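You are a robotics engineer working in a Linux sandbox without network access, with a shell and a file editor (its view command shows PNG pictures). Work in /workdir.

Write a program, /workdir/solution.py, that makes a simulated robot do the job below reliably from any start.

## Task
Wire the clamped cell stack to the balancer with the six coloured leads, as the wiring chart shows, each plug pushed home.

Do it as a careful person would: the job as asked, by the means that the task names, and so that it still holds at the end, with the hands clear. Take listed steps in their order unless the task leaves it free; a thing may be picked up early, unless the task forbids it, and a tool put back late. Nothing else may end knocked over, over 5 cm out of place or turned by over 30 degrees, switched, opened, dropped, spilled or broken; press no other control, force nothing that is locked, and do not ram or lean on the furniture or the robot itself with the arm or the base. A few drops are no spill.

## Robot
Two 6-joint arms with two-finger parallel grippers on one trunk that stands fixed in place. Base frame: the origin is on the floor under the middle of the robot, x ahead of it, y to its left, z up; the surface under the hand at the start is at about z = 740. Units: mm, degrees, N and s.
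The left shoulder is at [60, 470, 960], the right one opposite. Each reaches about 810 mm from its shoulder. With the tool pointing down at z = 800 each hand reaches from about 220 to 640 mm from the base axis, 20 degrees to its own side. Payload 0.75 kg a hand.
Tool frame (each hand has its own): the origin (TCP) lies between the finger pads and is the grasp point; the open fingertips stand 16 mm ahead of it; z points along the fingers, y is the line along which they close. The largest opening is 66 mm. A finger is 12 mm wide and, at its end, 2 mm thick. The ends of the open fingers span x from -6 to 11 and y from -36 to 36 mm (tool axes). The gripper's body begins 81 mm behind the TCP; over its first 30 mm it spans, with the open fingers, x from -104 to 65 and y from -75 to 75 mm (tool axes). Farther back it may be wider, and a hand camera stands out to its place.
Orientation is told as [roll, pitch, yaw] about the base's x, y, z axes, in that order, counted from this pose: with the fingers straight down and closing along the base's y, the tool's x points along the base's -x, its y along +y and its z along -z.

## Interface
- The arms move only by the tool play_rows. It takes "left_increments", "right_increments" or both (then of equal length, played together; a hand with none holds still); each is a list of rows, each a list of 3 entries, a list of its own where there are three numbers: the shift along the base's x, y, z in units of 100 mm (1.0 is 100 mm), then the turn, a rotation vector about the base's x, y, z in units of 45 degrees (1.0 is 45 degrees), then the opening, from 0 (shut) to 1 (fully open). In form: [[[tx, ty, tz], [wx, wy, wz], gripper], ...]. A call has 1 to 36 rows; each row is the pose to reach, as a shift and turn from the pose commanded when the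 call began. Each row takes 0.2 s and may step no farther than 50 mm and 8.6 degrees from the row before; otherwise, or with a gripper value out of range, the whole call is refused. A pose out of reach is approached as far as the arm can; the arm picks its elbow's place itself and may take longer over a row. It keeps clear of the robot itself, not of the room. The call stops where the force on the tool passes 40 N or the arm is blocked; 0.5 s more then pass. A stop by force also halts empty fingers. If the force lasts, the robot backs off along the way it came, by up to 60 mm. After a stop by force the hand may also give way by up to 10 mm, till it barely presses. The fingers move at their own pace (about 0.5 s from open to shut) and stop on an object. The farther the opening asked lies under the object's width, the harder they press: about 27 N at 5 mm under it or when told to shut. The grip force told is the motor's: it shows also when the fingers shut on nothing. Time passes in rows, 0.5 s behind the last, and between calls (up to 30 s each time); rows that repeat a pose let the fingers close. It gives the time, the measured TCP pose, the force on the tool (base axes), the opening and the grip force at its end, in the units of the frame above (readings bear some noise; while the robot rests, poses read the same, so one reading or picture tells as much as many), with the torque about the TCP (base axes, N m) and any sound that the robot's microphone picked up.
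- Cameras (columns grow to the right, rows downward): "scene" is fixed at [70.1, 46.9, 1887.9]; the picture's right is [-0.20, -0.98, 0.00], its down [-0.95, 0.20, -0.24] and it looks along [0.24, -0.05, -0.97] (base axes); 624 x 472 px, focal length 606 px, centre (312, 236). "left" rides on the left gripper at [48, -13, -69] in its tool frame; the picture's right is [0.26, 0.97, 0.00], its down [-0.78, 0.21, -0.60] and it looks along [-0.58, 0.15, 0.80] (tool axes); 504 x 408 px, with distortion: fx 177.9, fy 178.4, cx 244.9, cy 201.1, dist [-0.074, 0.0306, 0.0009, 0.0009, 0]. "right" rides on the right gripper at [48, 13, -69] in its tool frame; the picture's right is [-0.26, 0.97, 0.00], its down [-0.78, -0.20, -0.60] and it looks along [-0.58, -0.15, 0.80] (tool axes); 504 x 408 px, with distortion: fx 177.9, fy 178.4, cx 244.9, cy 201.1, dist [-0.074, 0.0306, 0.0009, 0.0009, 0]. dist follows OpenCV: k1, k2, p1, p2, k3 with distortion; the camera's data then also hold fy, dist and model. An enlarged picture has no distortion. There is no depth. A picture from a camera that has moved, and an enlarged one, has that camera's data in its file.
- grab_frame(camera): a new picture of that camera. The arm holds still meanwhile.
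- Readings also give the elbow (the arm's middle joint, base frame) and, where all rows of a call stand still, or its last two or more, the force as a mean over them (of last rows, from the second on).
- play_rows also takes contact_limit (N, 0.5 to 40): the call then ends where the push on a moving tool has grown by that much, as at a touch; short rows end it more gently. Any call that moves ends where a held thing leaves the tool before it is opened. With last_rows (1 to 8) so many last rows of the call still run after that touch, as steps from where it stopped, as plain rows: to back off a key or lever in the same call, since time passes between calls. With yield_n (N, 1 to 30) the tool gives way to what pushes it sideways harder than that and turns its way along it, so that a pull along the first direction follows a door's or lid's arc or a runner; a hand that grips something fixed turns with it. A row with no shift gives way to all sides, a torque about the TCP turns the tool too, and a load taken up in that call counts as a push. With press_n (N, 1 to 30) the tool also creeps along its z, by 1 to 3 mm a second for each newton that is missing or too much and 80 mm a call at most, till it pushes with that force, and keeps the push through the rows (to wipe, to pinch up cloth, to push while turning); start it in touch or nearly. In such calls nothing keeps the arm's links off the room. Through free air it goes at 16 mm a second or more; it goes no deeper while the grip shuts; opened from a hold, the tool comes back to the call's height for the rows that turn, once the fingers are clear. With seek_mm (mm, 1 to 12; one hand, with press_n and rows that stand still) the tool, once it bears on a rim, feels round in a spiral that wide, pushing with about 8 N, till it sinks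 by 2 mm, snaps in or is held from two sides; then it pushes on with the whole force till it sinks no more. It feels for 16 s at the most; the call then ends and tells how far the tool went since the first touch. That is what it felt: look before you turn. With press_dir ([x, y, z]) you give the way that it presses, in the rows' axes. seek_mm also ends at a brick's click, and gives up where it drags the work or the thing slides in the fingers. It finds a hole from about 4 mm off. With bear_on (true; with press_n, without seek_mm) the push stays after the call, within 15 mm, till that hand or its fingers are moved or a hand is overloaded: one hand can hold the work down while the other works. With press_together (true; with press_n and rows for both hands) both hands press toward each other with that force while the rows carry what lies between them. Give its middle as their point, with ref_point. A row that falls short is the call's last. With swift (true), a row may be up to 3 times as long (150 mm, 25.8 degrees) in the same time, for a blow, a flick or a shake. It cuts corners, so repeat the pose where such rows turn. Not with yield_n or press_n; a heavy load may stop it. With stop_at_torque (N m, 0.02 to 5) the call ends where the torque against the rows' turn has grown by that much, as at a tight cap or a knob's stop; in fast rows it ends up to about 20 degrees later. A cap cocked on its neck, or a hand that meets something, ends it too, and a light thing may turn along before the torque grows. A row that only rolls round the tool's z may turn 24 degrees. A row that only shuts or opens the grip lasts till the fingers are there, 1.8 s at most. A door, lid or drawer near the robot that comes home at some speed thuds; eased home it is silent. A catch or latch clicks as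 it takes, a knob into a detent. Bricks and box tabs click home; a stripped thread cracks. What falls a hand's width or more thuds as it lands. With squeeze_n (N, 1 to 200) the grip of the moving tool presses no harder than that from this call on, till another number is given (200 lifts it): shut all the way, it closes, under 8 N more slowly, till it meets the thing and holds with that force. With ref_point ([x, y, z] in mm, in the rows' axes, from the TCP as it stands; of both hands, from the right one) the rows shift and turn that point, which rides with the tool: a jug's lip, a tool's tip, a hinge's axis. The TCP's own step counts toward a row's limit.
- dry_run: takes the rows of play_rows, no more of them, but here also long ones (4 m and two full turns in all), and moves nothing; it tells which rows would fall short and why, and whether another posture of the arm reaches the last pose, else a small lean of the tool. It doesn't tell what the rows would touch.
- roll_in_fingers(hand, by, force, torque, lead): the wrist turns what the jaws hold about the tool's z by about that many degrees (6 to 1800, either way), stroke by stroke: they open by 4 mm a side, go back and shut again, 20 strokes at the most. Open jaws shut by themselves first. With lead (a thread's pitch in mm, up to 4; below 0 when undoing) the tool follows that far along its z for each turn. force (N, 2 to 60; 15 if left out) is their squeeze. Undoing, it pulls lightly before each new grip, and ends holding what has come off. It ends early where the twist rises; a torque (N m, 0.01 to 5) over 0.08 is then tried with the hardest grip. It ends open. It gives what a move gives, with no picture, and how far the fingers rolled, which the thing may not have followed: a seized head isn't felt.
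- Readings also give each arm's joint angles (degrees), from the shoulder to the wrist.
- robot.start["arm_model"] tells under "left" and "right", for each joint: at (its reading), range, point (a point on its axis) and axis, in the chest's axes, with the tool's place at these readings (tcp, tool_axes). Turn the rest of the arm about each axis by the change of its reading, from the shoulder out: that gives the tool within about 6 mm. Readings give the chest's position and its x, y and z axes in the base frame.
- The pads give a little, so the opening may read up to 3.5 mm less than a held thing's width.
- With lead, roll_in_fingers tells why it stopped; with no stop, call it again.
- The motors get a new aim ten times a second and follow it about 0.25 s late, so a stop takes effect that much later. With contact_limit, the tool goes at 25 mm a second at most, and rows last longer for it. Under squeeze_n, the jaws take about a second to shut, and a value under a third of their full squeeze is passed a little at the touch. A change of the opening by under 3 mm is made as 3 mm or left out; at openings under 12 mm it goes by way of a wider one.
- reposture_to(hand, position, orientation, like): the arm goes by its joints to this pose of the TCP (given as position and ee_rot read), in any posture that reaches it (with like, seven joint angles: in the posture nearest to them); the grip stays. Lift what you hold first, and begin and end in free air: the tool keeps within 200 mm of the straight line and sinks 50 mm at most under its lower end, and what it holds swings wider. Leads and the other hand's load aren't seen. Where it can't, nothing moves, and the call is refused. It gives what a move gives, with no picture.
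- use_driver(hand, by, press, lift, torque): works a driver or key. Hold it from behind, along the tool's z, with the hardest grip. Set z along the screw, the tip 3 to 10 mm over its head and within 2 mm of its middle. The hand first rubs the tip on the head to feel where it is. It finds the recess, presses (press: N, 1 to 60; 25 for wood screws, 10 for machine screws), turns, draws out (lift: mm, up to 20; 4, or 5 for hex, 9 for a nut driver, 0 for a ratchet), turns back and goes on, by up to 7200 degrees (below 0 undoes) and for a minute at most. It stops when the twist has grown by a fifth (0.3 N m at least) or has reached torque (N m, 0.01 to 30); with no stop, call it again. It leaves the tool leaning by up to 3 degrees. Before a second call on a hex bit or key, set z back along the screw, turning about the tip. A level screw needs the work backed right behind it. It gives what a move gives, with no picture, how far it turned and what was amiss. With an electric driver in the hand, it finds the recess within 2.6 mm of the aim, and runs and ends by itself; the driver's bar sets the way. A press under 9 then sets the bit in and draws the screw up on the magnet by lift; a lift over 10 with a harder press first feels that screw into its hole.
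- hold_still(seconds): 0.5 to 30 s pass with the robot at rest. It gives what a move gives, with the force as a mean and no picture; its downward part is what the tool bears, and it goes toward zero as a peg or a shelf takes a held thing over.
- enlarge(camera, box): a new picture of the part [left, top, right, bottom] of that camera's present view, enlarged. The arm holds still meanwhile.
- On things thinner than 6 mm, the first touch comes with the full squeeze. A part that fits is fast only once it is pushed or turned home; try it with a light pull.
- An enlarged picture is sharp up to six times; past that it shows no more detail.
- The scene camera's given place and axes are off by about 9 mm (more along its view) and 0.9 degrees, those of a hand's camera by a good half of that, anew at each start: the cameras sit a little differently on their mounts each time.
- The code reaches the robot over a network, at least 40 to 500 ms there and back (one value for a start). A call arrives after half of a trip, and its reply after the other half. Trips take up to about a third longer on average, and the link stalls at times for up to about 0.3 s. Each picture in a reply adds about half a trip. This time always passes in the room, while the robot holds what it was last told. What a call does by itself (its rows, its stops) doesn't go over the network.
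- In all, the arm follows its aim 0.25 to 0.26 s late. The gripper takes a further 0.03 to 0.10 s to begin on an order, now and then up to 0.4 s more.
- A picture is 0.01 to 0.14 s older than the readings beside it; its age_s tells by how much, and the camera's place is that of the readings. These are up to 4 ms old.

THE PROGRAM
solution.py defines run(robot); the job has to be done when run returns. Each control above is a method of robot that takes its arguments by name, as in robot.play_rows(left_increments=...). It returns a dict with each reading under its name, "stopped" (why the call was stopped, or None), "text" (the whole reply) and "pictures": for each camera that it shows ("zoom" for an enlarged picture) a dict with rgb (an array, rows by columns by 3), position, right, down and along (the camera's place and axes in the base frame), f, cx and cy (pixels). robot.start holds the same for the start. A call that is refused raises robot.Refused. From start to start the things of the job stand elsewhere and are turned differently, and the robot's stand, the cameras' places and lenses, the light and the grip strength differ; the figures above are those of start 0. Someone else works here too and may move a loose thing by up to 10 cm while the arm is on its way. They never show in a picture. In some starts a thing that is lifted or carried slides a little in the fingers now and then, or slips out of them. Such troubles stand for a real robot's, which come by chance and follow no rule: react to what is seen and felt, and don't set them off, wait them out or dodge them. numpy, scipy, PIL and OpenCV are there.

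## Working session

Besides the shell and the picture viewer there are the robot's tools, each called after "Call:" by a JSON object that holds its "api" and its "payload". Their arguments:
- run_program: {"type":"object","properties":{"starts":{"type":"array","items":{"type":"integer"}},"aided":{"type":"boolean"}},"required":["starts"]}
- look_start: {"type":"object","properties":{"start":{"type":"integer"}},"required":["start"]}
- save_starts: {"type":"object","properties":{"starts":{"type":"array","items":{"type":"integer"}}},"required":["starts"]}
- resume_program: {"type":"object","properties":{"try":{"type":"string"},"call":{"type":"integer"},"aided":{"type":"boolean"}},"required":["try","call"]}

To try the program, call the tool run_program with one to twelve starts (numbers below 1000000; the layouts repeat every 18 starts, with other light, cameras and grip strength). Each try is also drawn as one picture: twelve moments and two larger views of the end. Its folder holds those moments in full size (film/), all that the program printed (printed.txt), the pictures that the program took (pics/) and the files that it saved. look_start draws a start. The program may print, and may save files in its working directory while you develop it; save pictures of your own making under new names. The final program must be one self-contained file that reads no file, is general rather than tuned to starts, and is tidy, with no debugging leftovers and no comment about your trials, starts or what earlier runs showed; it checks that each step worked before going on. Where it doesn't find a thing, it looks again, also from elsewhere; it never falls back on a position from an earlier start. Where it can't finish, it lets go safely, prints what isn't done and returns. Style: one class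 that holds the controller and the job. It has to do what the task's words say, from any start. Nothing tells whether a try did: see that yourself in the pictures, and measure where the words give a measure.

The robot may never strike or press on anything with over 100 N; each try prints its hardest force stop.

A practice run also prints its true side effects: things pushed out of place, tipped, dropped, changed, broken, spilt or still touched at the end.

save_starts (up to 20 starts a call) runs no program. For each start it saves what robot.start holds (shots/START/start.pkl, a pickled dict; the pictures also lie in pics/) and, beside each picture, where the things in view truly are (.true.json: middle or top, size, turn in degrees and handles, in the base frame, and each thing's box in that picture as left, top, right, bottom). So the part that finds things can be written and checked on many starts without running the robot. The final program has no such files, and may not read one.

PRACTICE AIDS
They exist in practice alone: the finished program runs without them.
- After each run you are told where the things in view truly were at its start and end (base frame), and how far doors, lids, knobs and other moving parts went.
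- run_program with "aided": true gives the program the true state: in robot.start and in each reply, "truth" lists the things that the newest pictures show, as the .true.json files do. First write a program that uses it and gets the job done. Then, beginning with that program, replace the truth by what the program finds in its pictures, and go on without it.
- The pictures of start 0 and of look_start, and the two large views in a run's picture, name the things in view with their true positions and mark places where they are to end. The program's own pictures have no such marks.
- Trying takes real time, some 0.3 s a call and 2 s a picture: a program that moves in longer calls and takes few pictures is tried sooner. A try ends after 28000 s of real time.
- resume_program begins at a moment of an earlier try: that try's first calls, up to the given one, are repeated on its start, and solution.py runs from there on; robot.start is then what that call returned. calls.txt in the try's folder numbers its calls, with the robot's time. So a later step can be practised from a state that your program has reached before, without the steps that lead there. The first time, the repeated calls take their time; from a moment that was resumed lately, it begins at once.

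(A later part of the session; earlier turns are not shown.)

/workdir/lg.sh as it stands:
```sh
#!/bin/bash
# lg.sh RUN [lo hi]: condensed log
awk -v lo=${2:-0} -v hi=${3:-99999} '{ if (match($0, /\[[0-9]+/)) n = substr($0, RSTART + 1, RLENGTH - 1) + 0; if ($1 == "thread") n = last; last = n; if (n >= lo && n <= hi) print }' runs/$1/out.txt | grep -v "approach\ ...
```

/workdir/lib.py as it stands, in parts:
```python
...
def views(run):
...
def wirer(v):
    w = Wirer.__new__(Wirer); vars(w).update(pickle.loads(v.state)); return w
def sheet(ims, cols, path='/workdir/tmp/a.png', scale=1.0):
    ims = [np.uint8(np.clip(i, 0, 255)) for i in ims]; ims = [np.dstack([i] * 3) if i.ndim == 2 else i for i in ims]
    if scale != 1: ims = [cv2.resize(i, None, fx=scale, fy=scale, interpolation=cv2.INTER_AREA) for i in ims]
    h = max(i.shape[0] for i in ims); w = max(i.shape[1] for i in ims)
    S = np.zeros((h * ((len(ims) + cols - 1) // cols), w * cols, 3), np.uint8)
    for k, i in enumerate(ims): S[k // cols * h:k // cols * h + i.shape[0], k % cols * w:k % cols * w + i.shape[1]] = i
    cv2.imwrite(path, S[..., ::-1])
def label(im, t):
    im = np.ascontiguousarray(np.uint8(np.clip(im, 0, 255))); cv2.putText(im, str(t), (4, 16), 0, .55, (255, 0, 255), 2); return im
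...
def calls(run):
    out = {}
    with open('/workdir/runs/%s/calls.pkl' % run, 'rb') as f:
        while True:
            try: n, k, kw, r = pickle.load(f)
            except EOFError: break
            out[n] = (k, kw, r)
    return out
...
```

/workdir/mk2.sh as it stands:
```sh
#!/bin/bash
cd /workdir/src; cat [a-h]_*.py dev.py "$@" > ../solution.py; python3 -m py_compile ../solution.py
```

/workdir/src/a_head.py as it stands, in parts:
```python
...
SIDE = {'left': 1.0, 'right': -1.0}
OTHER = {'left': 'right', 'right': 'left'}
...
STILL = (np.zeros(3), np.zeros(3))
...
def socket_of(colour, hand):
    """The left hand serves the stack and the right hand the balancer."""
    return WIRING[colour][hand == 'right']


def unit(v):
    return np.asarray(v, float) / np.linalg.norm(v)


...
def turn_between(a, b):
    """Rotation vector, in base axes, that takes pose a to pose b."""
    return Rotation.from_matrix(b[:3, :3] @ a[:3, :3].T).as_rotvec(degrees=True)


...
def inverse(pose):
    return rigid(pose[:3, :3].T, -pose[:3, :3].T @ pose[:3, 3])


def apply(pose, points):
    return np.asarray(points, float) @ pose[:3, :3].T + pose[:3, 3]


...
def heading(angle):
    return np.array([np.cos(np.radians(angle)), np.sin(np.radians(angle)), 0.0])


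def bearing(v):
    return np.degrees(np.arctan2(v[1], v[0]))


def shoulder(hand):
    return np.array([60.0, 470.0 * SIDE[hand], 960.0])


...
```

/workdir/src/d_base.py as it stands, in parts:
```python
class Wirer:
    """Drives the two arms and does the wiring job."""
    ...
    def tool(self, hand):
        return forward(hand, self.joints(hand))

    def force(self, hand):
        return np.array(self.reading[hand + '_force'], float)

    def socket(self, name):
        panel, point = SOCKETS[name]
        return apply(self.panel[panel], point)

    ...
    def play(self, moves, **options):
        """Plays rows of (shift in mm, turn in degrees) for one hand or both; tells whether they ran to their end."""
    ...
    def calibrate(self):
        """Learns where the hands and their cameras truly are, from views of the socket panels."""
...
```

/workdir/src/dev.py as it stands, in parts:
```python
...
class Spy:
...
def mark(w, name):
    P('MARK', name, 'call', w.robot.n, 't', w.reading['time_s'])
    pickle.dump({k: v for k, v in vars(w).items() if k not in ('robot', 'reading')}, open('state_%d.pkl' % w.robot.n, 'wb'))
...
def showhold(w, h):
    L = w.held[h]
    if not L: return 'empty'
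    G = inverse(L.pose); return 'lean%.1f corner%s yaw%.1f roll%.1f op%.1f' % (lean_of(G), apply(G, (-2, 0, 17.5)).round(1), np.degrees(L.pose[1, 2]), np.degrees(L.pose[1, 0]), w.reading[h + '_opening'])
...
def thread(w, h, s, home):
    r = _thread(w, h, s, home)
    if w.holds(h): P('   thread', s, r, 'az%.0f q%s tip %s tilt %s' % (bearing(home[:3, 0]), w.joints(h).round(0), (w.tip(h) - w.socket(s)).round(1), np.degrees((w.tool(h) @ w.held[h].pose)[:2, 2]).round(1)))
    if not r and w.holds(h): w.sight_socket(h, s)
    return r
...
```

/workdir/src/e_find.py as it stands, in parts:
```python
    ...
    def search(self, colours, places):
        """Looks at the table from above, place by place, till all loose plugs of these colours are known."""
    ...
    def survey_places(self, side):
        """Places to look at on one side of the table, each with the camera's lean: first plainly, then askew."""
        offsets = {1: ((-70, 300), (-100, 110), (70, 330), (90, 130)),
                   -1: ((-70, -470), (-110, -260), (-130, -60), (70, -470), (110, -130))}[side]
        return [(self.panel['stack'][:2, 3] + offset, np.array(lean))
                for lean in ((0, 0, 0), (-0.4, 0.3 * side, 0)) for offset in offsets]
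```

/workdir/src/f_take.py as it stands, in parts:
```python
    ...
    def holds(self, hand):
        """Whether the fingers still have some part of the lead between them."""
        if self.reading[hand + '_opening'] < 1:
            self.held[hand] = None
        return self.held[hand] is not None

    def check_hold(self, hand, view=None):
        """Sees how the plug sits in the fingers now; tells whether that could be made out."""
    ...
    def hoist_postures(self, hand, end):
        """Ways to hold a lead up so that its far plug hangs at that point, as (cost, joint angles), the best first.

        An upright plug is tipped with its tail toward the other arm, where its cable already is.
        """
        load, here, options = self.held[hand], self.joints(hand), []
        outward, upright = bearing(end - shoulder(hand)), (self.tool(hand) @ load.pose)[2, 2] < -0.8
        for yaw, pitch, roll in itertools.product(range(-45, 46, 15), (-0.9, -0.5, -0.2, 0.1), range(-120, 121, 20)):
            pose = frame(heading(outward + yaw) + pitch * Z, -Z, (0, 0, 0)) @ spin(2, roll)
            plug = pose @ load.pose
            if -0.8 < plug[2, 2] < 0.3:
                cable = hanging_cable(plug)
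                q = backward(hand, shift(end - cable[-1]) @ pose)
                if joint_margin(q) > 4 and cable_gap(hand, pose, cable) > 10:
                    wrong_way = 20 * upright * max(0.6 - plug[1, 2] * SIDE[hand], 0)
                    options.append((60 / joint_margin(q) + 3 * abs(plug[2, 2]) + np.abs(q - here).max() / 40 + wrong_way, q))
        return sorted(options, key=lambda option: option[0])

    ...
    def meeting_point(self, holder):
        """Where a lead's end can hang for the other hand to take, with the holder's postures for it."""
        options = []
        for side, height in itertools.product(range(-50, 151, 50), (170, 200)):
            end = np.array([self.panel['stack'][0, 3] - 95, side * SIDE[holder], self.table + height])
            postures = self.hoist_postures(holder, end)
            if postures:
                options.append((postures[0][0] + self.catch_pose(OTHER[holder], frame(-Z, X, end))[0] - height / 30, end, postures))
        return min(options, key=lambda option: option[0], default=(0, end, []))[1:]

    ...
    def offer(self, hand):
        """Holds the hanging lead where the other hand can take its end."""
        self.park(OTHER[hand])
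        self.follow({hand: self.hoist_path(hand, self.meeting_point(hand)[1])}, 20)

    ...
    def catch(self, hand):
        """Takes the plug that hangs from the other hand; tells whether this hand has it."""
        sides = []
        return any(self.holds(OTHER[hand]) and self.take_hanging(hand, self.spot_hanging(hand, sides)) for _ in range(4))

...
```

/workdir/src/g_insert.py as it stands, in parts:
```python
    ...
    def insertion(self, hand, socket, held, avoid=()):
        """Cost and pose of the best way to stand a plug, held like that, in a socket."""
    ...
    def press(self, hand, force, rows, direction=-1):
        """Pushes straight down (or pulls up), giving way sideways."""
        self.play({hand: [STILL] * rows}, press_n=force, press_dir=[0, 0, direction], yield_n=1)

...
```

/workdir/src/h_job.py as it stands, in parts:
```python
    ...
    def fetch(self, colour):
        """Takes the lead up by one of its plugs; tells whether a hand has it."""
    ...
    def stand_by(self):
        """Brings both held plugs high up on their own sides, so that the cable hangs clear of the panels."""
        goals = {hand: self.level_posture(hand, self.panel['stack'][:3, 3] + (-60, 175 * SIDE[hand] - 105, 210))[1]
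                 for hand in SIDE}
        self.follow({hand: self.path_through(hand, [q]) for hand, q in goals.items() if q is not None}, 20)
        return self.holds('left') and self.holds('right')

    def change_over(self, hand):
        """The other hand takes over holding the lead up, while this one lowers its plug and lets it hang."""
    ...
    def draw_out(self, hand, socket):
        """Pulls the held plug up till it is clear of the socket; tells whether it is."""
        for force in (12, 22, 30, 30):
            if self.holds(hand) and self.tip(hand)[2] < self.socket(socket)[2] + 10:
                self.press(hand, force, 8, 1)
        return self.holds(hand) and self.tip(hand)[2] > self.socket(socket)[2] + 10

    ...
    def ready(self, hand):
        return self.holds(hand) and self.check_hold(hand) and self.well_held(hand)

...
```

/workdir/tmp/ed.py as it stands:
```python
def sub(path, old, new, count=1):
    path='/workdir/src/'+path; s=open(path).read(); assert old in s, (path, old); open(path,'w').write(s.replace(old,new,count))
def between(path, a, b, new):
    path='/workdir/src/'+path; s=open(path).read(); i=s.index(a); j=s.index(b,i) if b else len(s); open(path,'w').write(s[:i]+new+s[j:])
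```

View /workdir/tmp/a.png

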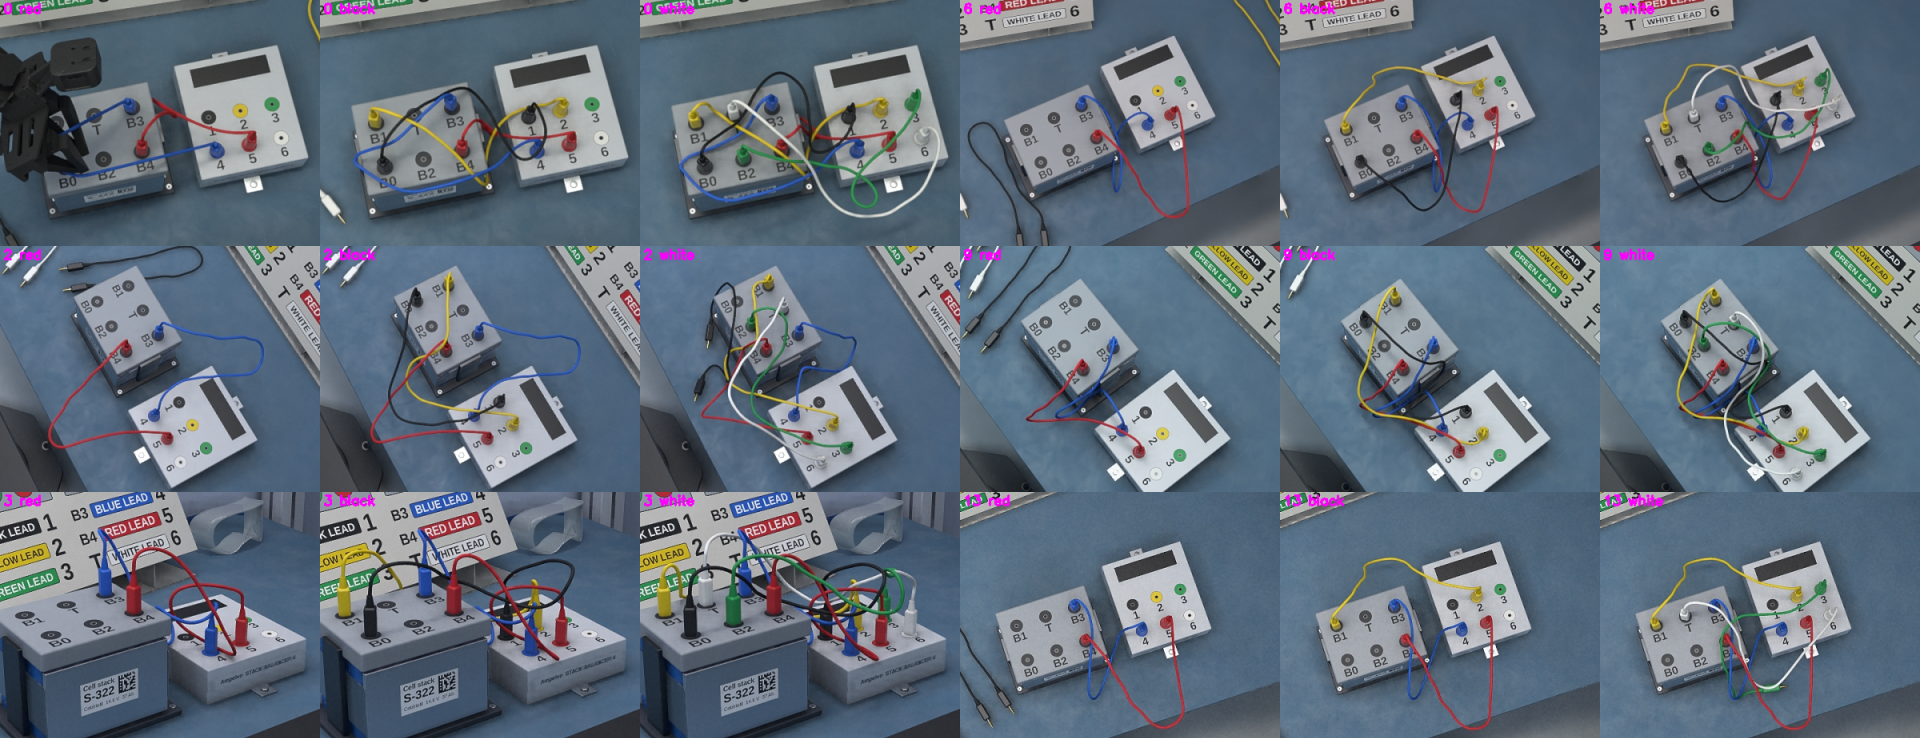

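```bash
cd /workdir && python3 - <<'E'
from lib import *
V=views('027_start2'); ims=[]
for v in V:
    if 842<=v.n<=919 and v.hand=='left' : ims.append(label(v.rgb,'%d %s'%(v.n,v.tag[:14])))
print(len(ims))
for f in glob.glob('runs/027_start2/ov_*_green.png')+glob.glob('runs/027_start2/ov_*_black.png'): ims.append(cv2.resize(cv2.imread(f)[...,::-1],(504,408)))
sheet(ims,4,scale=.8)
C=calls('027_start2'); w=wirer(V[-1])
for n in range(868,880):
    k,kw,r=C[n]
    if k=='enlarge': continue
    w.reading=r; T=w.tool('left'); print(n,(T[:3,3]-w.socket('B2')).round(0),T[:3,2].round(2),r['left_opening'],r['left_force'])
E
for s in 6 9 13; do echo "=== $s"; W=110 ./lg.sh 027_start$s | grep "STOP\|heard: [^s]\|MARK\|connect.*False\|press_home.*False\|catch.*False\|unplug\|lay_down\|refind\|aim.*None" | sed 's/q\[[^]]*\]//; s/  */ /g'; done
```

```text
7
868 [-3.  1. 40.] [ 0.7   0.01 -0.72] 11.9 [-1.5, 2.1, 3.4]
869 [-2.  1. 32.] [ 0.7   0.01 -0.71] 11.9 [-1.2, -3.3, 9.3]
870 [-3.  1. 31.] [ 0.71  0.01 -0.71] 11.8 [-2.1, -1.2, 13.9]
871 [-3.  1. 24.] [ 0.74 -0.01 -0.68] 11.9 [-7.4, 4.2, 30.7]
872 [-4.  2. 25.] [ 0.73 -0.02 -0.68] 11.8 [4.9, -7.3, 8.0]
873 [-7.  4. 18.] [ 0.72 -0.01 -0.7 ] 23.8 [2.2, -0.9, 5.0]
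874 [-51.   5.  46.] [ 0.71  0.   -0.7 ] 23.8 [4.9, -11.3, -2.9]
875 [-82. 151. 106.] [ 0.47  0.11 -0.88] 30.0 [4.9, -7.1, -6.3]
876 [-80. 145. 125.] [ 0.46  0.11 -0.88] 26.7 [12.1, -19.1, -16.3]
877 [-83. 143. 125.] [ 0.45  0.08 -0.89] 29.5 [4.5, -7.6, -6.3]
878 [-79. 140. 137.] [ 0.44  0.07 -0.9 ] 27.0 [12.2, -18.4, -20.9]
=== 6
MARK blue call 72 t 133.9
[85-167] catch['left'] -> False 
[167-176] lay_down['right'] -> None 
[176-186] refind['blue'] -> True 
MARK red call 286 t 554.7
[465-471] press_home['right'] -> False z 48.0 F[-2.2 2.5 8.1]
MARK yellow call 497 t 940.3
MARK black call 581 t 1098.1
MARK green call 725 t 1371.6
MARK white call 810 t 1530.5
 [1024] STOP 5 (left hand): FORCE at 40 N 
MARK end call 1048 t 1947.9
=== 9
MARK blue call 74 t 113.5
MARK red call 154 t 248.2
MARK yellow call 235 t 385.4
[312-318] press_home['right'] -> False z 41.5 F[2.4 2.7 7.9]
[297-335] connect['right'] -> False 
 [345] heard: pop
[335-346] unplug['left', 'yellow'] -> None 
MARK black call 418 t 695.0
[521-525] connect['right'] -> False 
 [535] heard: pop
[525-536] unplug['left', 'black'] -> None 
 [609] STOP 2 (right hand): FORCE at 40 N 
MARK green call 612 t 1037.1
MARK white call 694 t 1170.5
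 [769] STOP 2 (left hand): FORCE at 40 N 
MARK end call 794 t 1325.6
=== 13
MARK blue call 70 t 98.7
MARK red call 244 t 344.4
MARK yellow call 429 t 607.7
MARK black call 534 t 778.3
[619-635] connect['right'] -> False 
 [645] heard: pop
[635-646] unplug['left', 'black'] -> None 
[721-725] connect['right'] -> False 
 [736] heard: pop
[725-737] unplug['left', 'black'] -> None 
[788-805] connect['right'] -> False 
 [817] heard: pop
[805-818] unplug['left', 'black'] -> None 
[844-855] connect['left'] -> False 
[859-868] lay_down['right'] -> None 
MARK green call 869 t 1298.0
MARK white call 975 t 1459.9
[975-978] aim[] -> None None
[991-1154] catch['right'] -> False 
[1154-1163] lay_down['left'] -> None 
[1163-1188] refind['white'] -> True 
 [1253] STOP 3 (left hand): FORCE at 53 N 
 [1255] STOP 3 (left hand): FORCE at 40 N 
 [1258] heard: pop
MARK end call 1279 t 1894.4
```

View /workdir/tmp/a.png

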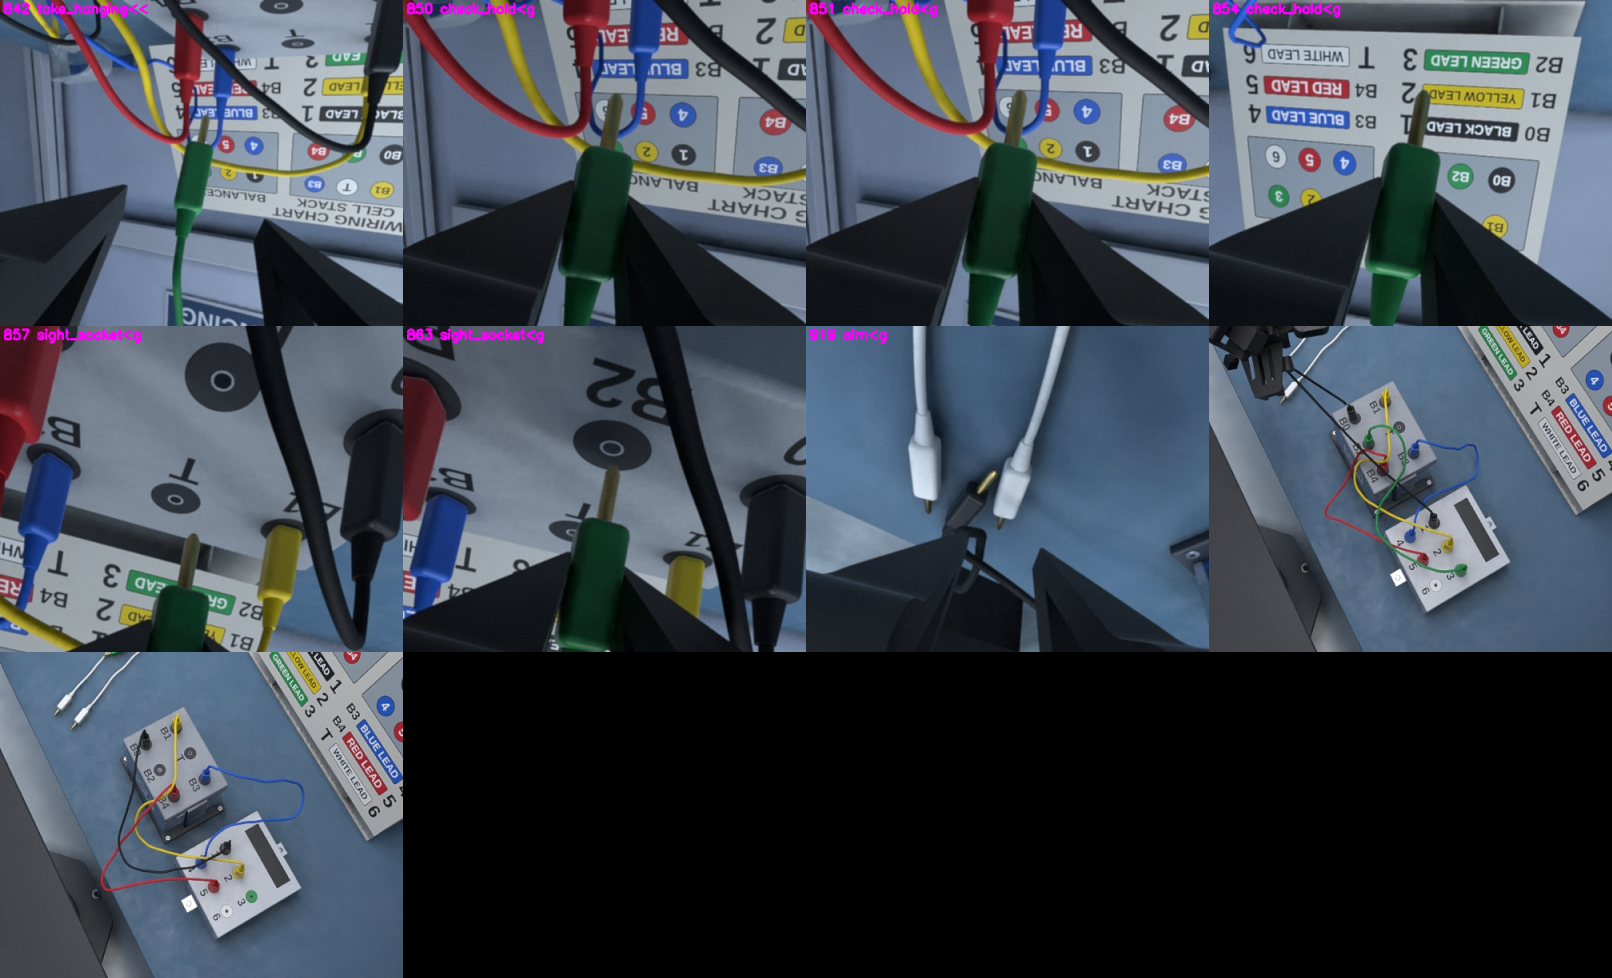

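```bash
cd /workdir && grep -h heard runs/027_*/out.txt | sed 's/.*heard/heard/' | sort | uniq -c; cat > m22.py <<'E'
from lib import *
run, h, s, lo, hi = sys.argv[1:4] + [int(a) for a in sys.argv[4:6]]
V = views(run); C = calls(run)
w = wirer([v for v in V if v.n > lo and wirer(v).held[h] is not None][0]); w0 = wirer([v for v in V if v.n <= lo][-1]); L = w.held[h] if w.held[h].colour == w0.held[h].colour and False else w0.held[h]
print(run, h, s)
for n in range(lo, hi + 1):
    k, kw, r = C[n]
    if k == 'enlarge': continue
    w.reading = r; T = w.tool(h) @ L.pose
    print(n, (apply(T, 32 * Z) - w.socket(s)).round(1), 'tilt', np.degrees(T[:2, 2]).round(1), kw.get('press_n', ''), kw.get('press_dir', [''])[-1], 'F', w.force(h).round(0), 'mean', np.round(r.get(h + '_mean force', 0)), 'T', r[h + '_torque'], 'g', r[h + '_gripper_force'], 'snap' in r['text'])
E
python3 m22.py 027_start3 right 5 500 510; python3 m22.py 027_start3 right 5 526 532; python3 m22.py 027_start3 left B3 299 309;  python3 m22.py 027_start0 right 1 490 500; python3 m22.py 027_start2 left B1 393 404; python3 m22.py 027_start2 right 2 479 489
```

```text
     11 heard: pop
     78 heard: snap
027_start3 right 5
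500 [-1.5 -0.7  0.7] tilt [-0.2  0.3]   F [3. 1. 2.] mean 0 T [-0.02, 0.19, 0.01] g 33.4 False
501 [-1.4 -0.2 -9.9] tilt [-0.4  1.3] 5 -1 F [-1. -1. 10.] mean 0 T [-0.04, 0.11, 0.05] g 33.1 False
502 [ -1.4  -0.2 -10.1] tilt [-0.5  1.4] 12 -1 F [-5. -4. 14.] mean [-3. -4. 13.] T [-0.19, 0.11, -0.02] g 32.9 False
503 [ -0.8   1.1 -11.3] tilt [-0.4  3.2] 28 -1 F [ 2. -2. 30.] mean [-3. -6. 27.] T [-0.36, 0.62, 0.33] g 33.4 False
504 [ -1.5   0.6 -11.1] tilt [0.9 2.8] 1 -1 F [8. 4. 8.] mean [ 7.  5. 10.] T [-0.2, 0.19, 0.09] g 33.1 False
505 [ -0.5   1.6 -11.7] tilt [1.1 5.1] 30 -1 F [-0. -4. 33.] mean [-2. -5. 28.] T [-0.43, 0.8, 0.4] g 33.0 False
506 [ -1.1   1.3 -11.6] tilt [2.  4.3] 1 -1 F [5. 4. 8.] mean [ 7.  5. 11.] T [-0.26, 0.3, 0.05] g 33.4 False
507 [ -0.3   2.5 -11.9] tilt [2.4 6.2] 30 -1 F [-3. -6. 34.] mean [-2. -5. 28.] T [-0.38, 0.85, 0.37] g 32.9 False
508 [ -0.5   1.9 -11.7] tilt [3.7 5.5] 1 -1 F [6. 6. 8.] mean [ 6.  5. 11.] T [-0.39, 0.48, 0.03] g 32.8 False
509 [ -1.2   1.5 -11.5] tilt [3.5 4.4] 12 1 F [  8.   9. -20.] mean [  9.  10. -11.] T [-0.18, -0.04, -0.23] g 33.0 False
510 [ -1.9   0.8 -11.4] tilt [2.9 3.2] 22 1 F [  8.  12. -33.] mean [  8.  11. -29.] T [0.0, -0.53, -0.46] g 33.1 False
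027_start3 right 5
526 [-2.3 -0.7  0.6] tilt [-0.3 -0.5]   F [-3. -2.  3.] mean 0 T [-0.15, 0.12, 0.06] g 33.1 False
527 [ -1.5   0.3 -11. ] tilt [-0.3  0.6] 5 -1 F [-2. -3. 10.] mean 0 T [-0.04, 0.04, 0.05] g 33.1 False
528 [ -1.3   0.4 -11.3] tilt [-0.2  0.6] 12 -1 F [ 1. -4. 15.] mean [ 1. -3. 13.] T [-0.22, 0.34, 0.13] g 33.2 False
529 [ -0.5   1.2 -12.9] tilt [0.1 2.8] 28 -1 F [ 1. -4. 31.] mean [-2. -6. 28.] T [-0.31, 0.57, 0.33] g 33.2 False
530 [ -1.2   1.  -12.7] tilt [1.3 2.4] 1 -1 F [6. 3. 7.] mean [ 8.  5. 10.] T [-0.06, 0.11, 0.02] g 32.8 False
531 [ -0.5   1.7 -17. ] tilt [1.6 3.9] 30 -1 F [-3. -5. 33.] mean [-3. -5. 27.] T [-0.26, 0.48, 0.25] g 33.4 True
532 [ -1.    1.5 -16.9] tilt [2. 3.] 1 -1 F [5. 4. 7.] mean [ 6.  5. 11.] T [-0.12, 0.11, 0.02] g 32.4 False
027_start3 left B3
299 [ 0.4  0.2 -2. ] tilt [0.4 0.4]   F [-0.  1.  4.] mean 0 T [0.03, 0.06, 0.0] g 33.4 False
300 [  1.1  -0.2 -10.6] tilt [1.3 0.5] 5 -1 F [ 0. -4.  9.] mean 0 T [0.23, 0.2, 0.07] g 33.2 False
301 [  2.4  -0.6 -11.5] tilt [1.7 0.2] 12 -1 F [-3.  2. 13.] mean [-2.  0. 11.] T [0.36, 0.2, 0.07] g 32.8 False
302 [  7.3  -1.6 -17.9] tilt [ 4.3 -1.4] 28 -1 F [-8.  9. 29.] mean [-6.  6. 25.] T [0.41, 0.07, 0.17] g 33.0 False
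303 [  4.6  -0.3 -18. ] tilt [ 2.7 -1.2] 1 -1 F [ 5. -6.  8.] mean [ 5. -4. 11.] T [0.16, -0.06, 0.01] g 33.6 False
304 [  8.6  -1.9 -22.1] tilt [ 5.6 -2.9] 30 -1 F [-8. 10. 32.] mean [-5.  5. 26.] T [0.39, 0.09, 0.24] g 32.7 False
305 [  6.5  -0.8 -21.9] tilt [ 3.9 -2.1] 1 -1 F [ 5. -2.  8.] mean [ 5. -3. 13.] T [0.04, 0.01, 0.01] g 32.9 False
306 [  8.8  -1.5 -22.6] tilt [ 6.5 -2.9] 30 -1 F [-7.  6. 33.] mean [-6.  7. 27.] T [0.37, 0.06, 0.11] g 33.5 False
307 [  7.3  -0.8 -22.1] tilt [ 5.5 -2. ] 1 -1 F [ 3. -2. 10.] mean [ 6. -3. 13.] T [0.03, -0.02, -0.18] g 33.7 False
308 [  4.7   0.  -21.6] tilt [ 2.7 -0.8] 12 1 F [  8.  -5. -14.] mean [10. -7. -5.] T [-0.44, -0.22, -0.2] g 32.2 False
309 [  2.1   1.3 -16.4] tilt [1. 1.] 22 1 F [ 11. -10. -25.] mean [ 11.  -9. -21.] T [-0.53, -0.24, -0.17] g 32.9 False
027_start0 right 1
490 [-1.2 -0.9 -1.2] tilt [-0.3  0.5]   F [-5. -3.  5.] mean 0 T [-0.12, 0.07, 0.09] g 27.0 False
491 [ -0.3  -0.9 -10.2] tilt [-0.4  1.4] 5 -1 F [ 1.  0. 10.] mean 0 T [-0.14, 0.12, 0.09] g 26.3 False
492 [ -0.2  -0.8 -10.4] tilt [-0.4  1.5] 12 -1 F [ 2. -2. 14.] mean [ 4. -0. 13.] T [-0.37, 0.25, 0.12] g 27.1 False
493 [ -0.4   0.1 -14.9] tilt [-0.4  2.8] 28 -1 F [-2. -4. 30.] mean [-3. -6. 27.] T [-0.55, 0.46, 0.19] g 27.4 False
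494 [ -0.8  -0.  -14.8] tilt [0.5 3. ] 1 -1 F [-2.  0.  6.] mean [ 7.  4. 11.] T [-0.17, 0.04, -0.17] g 27.1 False
495 [ -0.5   0.6 -15.1] tilt [0.6 4.4] 30 -1 F [ 0. -3. 32.] mean [-5. -5. 27.] T [-0.27, 0.45, 0.06] g 26.8 False
496 [ -0.8   0.3 -15.4] tilt [1.2 3.5] 1 -1 F [4. 4. 6.] mean [ 6.  5. 11.] T [0.0, 0.17, -0.04] g 26.8 False
497 [ -0.4   0.5 -15.5] tilt [1.3 4.2] 30 -1 F [ 0. -3. 34.] mean [-2. -3. 28.] T [-0.37, 0.54, 0.23] g 27.0 False
498 [ -0.6   0.2 -15.6] tilt [1.9 3.1] 1 -1 F [0. 2. 6.] mean [ 8.  6. 11.] T [-0.18, 0.21, -0.08] g 26.4 False
499 [ -1.3  -0.1 -15.6] tilt [1.6 2.2] 12 1 F [ 15.  13. -19.] mean [ 11.  10. -10.] T [0.02, -0.32, -0.21] g 26.8 False
500 [-4.9 -1.5 33. ] tilt [0.3 2.6] 22 1 F [ 0.  1. -6.] mean [  5.   4. -11.] T [-0.01, -0.19, 0.02] g 26.8 False
027_start2 left B1
393 [-1.   2.4  0.2] tilt [0.7 1.5]   F [-7.  6.  4.] mean 0 T [0.14, 0.13, -0.09] g 32.9 False
394 [ 0.8  0.4 -9.9] tilt [1.  0.5] 5 -1 F [3. 0. 8.] mean 0 T [0.19, 0.13, -0.1] g 33.0 False
395 [  1.1  -0.3 -11.4] tilt [ 1.3 -0.1] 12 -1 F [ 1.  2. 13.] mean [ 1.  2. 11.] T [0.24, 0.2, -0.12] g 33.3 False
396 [  2.2  -3.7 -13.9] tilt [ 2.  -3.1] 28 -1 F [-6.  8. 30.] mean [-3.  7. 25.] T [0.15, 0.58, -0.23] g 33.3 False
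397 [  1.1  -2.3 -13.7] tilt [ 2.  -1.8] 1 -1 F [ 7. -6.  8.] mean [ 5. -5. 12.] T [-0.02, 0.19, 0.01] g 32.9 False
398 [  2.8  -5.5 -22.3] tilt [ 3.7 -4.4] 30 -1 F [-9.  9. 33.] mean [-5.  6. 25.] T [0.29, 0.44, 0.04] g 32.6 False
399 [  1.7  -4.4 -21.7] tilt [ 3.3 -3.4] 1 -1 F [ 2. -4.  8.] mean [ 4. -6. 13.] T [0.08, 0.08, 0.15] g 33.1 False
400 [  2.7  -6.3 -22.5] tilt [ 3.7 -6.7] 30 -1 F [-7.  6. 33.] mean [-7.  7. 27.] T [0.3, 0.32, 0.0] g 33.3 False
401 [  1.4  -5.3 -22.1] tilt [ 2.6 -5.8] 1 -1 F [ 0. -3. 11.] mean [ 2. -6. 13.] T [0.12, 0.03, 0.12] g 33.2 False
402 [  0.4  -3.8 -20.4] tilt [ 1.1 -3.7] 12 1 F [  9.  -9. -12.] mean [  8. -10.  -4.] T [-0.08, -0.37, 0.21] g 32.9 False
403 [ -0.7  -0.4 -15.7] tilt [-0.6 -1.1] 22 1 F [ 13. -13. -29.] mean [ 12. -13. -21.] T [-0.22, -0.49, 0.35] g 33.1 False
404 [  0.    1.5 -12.9] tilt [-1.3  0.3] 30 1 F [-2. -0. -0.] mean [ 15. -15. -31.] T [0.14, -0.03, -0.06] g 32.5 False
027_start2 right 2
479 [-0.5 -0.1 -3.4] tilt [0.2 0.8]   F [-4. -1.  6.] mean 0 T [-0.03, 0.08, 0.06] g 33.2 False
480 [  0.4   0.6 -11.3] tilt [0.3 1.6] 5 -1 F [-2. -2. 10.] mean 0 T [-0.02, 0.11, 0.05] g 33.1 False
481 [  0.5   0.7 -11.3] tilt [0.3 1.8] 12 -1 F [-4. -2. 14.] mean [-5. -2. 14.] T [-0.23, 0.1, -0.07] g 33.2 False
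482 [  1.3   1.1 -12.3] tilt [1.2 3.7] 28 -1 F [-4. -4. 32.] mean [-5. -4. 27.] T [-0.33, 0.45, 0.27] g 32.9 False
483 [  0.6   1.  -12.1] tilt [1.2 3. ] 1 -1 F [7. 2. 9.] mean [ 7.  3. 10.] T [-0.26, 0.28, 0.1] g 33.3 False
484 [  1.4   2.2 -12.4] tilt [2.1 5.2] 30 -1 F [-5. -3. 34.] mean [-5. -3. 28.] T [-0.33, 0.53, 0.3] g 33.0 False
485 [  0.9   1.7 -12.5] tilt [2.1 4.3] 1 -1 F [7. 2. 8.] mean [ 8.  4. 11.] T [-0.26, 0.35, 0.1] g 33.2 False
486 [  2.4   2.7 -21.8] tilt [3.1 6.3] 30 -1 F [-1. -1. 27.] mean [-3. -2. 26.] T [-0.12, 0.57, 0.31] g 32.7 False
487 [  2.3   2.3 -21.9] tilt [3.2 5.4] 1 -1 F [9. 3. 8.] mean [9. 4. 9.] T [-0.23, 0.36, 0.06] g 32.8 False
488 [  0.9   1.7 -12.6] tilt [2.2 3.9] 12 1 F [ 7.  3. -5.] mean [11.  6. -9.] T [-0.16, -0.07, -0.05] g 33.2 False
489 [ 1.8  2.8 37.1] tilt [2.1 4.3] 22 1 F [-1.  0. -6.] mean [ 4.  1. -5.] T [0.12, -0.14, -0.05] g 33.1 False
```

```bash
cd /workdir && python3 - <<'E'
exec(open('tmp/ed.py').read())
sub('f_take.py', "itertools.product(range(-50, 151, 50), (170, 200))", "itertools.product(range(-50, 151, 50), (250, 280))")
sub('f_take.py', "for yaw, pitch, roll in itertools.product(range(-45, 46, 15), (-0.9, -0.5, -0.2, 0.1), range(-120, 121, 20)):", "for yaw, pitch, roll in itertools.product(range(-45, 46, 15), (-0.9, -0.5, -0.2, 0.1, 0.4), range(-120, 121, 20)):")
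E
cat > src/x7.py <<'E'
def push(w, h, strat, level, ref, mouth, sign=-1, dlevel=3):
    T = w.tool(h); inward = unit((shoulder(h) - mouth) * [1, 1, 0]); A = range(45, 721, 45)
    turn = turn_between(T, ref); turn[2] = 0
    tip = apply(T @ inverse(ref), mouth); dev = (mouth - tip) * [1, 1, 0]
    lever = T[:3, 3] - mouth; opt = dict(press_n=level, press_dir=[0, 0, sign])
    def row(s, t): return (s + np.cross(np.radians(t), lever), t)
    ramp = lambda k: min(1, (k + 1) / 3)
    if strat == 'A': w.play({h: [STILL] * 12}, yield_n=1, **opt)
    if strat == 'B':
        c = -sign * 0.3 * dlevel * inward
        w.play({h: [row(ramp(k) * (c + 4 * heading(a)), np.zeros(3)) for k, a in enumerate(A)] + [row(c, np.zeros(3))]}, **opt)
    if strat == 'C':
        w.play({h: [(np.zeros(3), ramp(k) * (1.3 * turn + 2.5 * heading(a))) for k, a in enumerate(A)] + [(np.zeros(3), 1.3 * turn)]}, yield_n=1, ref_point=[float(x) for x in -lever], **opt)
    if strat == 'D':
        w.play({h: [row(ramp(k) * (2 * dev + 3 * heading(a)), ramp(k) * turn) for k, a in enumerate(A)] + [row(2 * dev, turn)]}, **opt)
    if strat == 'E':
        w.play({h: [row(ramp(k) * 2 * dev, ramp(k) * (turn + 2 * heading(a))) for k, a in enumerate(A)] + [row(2 * dev, turn)]}, **opt)
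def run(robot):
    w = Wirer(Spy(robot)); w.scene = robot.start['pictures']['scene']; R = open('bench.txt', 'w')
    w.calibrate(); c = 'red'
    w.search([c], w.survey_places(-1)); w.fetch(c)
    for _ in range(3):
        hs = [h for h in SIDE if w.holds(h)]
        if len(hs) == 1: w.offer(hs[0]); w.catch(OTHER[hs[0]])
        bad = [h for h in SIDE if not w.ready(h)]
        if not bad: break
        w.change_over(bad[0])
    mark(w, 'both'); rng = np.random.default_rng(int(abs(w.panel['stack'][0, 3] * 100)))
    for rep in range(2):
      for h in ('right', 'left'):
        w.stand_by(); s = socket_of(c, h)
        for strat in rng.permutation(list('ABCDE')):
            if not w.holds(h): return
            w.check_hold(h); home = w.insertion(h, s, w.held[h].pose)[1]
            if home is None: break
            w.well_held = lambda hand: True
            w.snapped = False
            if not w.thread(h, s, home): w.draw_out(h, s); continue
            before = showhold(w, h); ref = w.tool(h); mouth = w.tip(h) + 8 * Z; z0 = w.tip(h)[2]; log = []
            for level in (15, 18, 21, 24, 27):
                if w.snapped: break
                push(w, h, strat, level, ref, mouth); log.append('%d:%.1f' % (level, w.tip(h)[2] - z0))
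            T = w.tool(h); dev = (apply(T @ inverse(ref), mouth) - mouth).round(1); tl = turn_between(ref, T).round(1); snapped = w.snapped
            w.press(h, 1, 8); out = []
            for level in (10, 15, 20, 25, 29):
                if not w.holds(h) or w.tip(h)[2] > z0 + 12: break
                push(w, h, 'C' if rep else 'D', level, ref, mouth, 1, 5); out.append(level)
            print(h, strat, 'az%.0f' % bearing(home[:3, 0]), 'SNAP' if snapped else '----', ' '.join(log), dev, tl, 'out', out[-1:], before[:30], 'g', w.reading[h + '_gripper_force'], file=R, flush=True)
            if not w.draw_out(h, s): return
E
./mk2.sh x7.py
```

```text
(no output)
```

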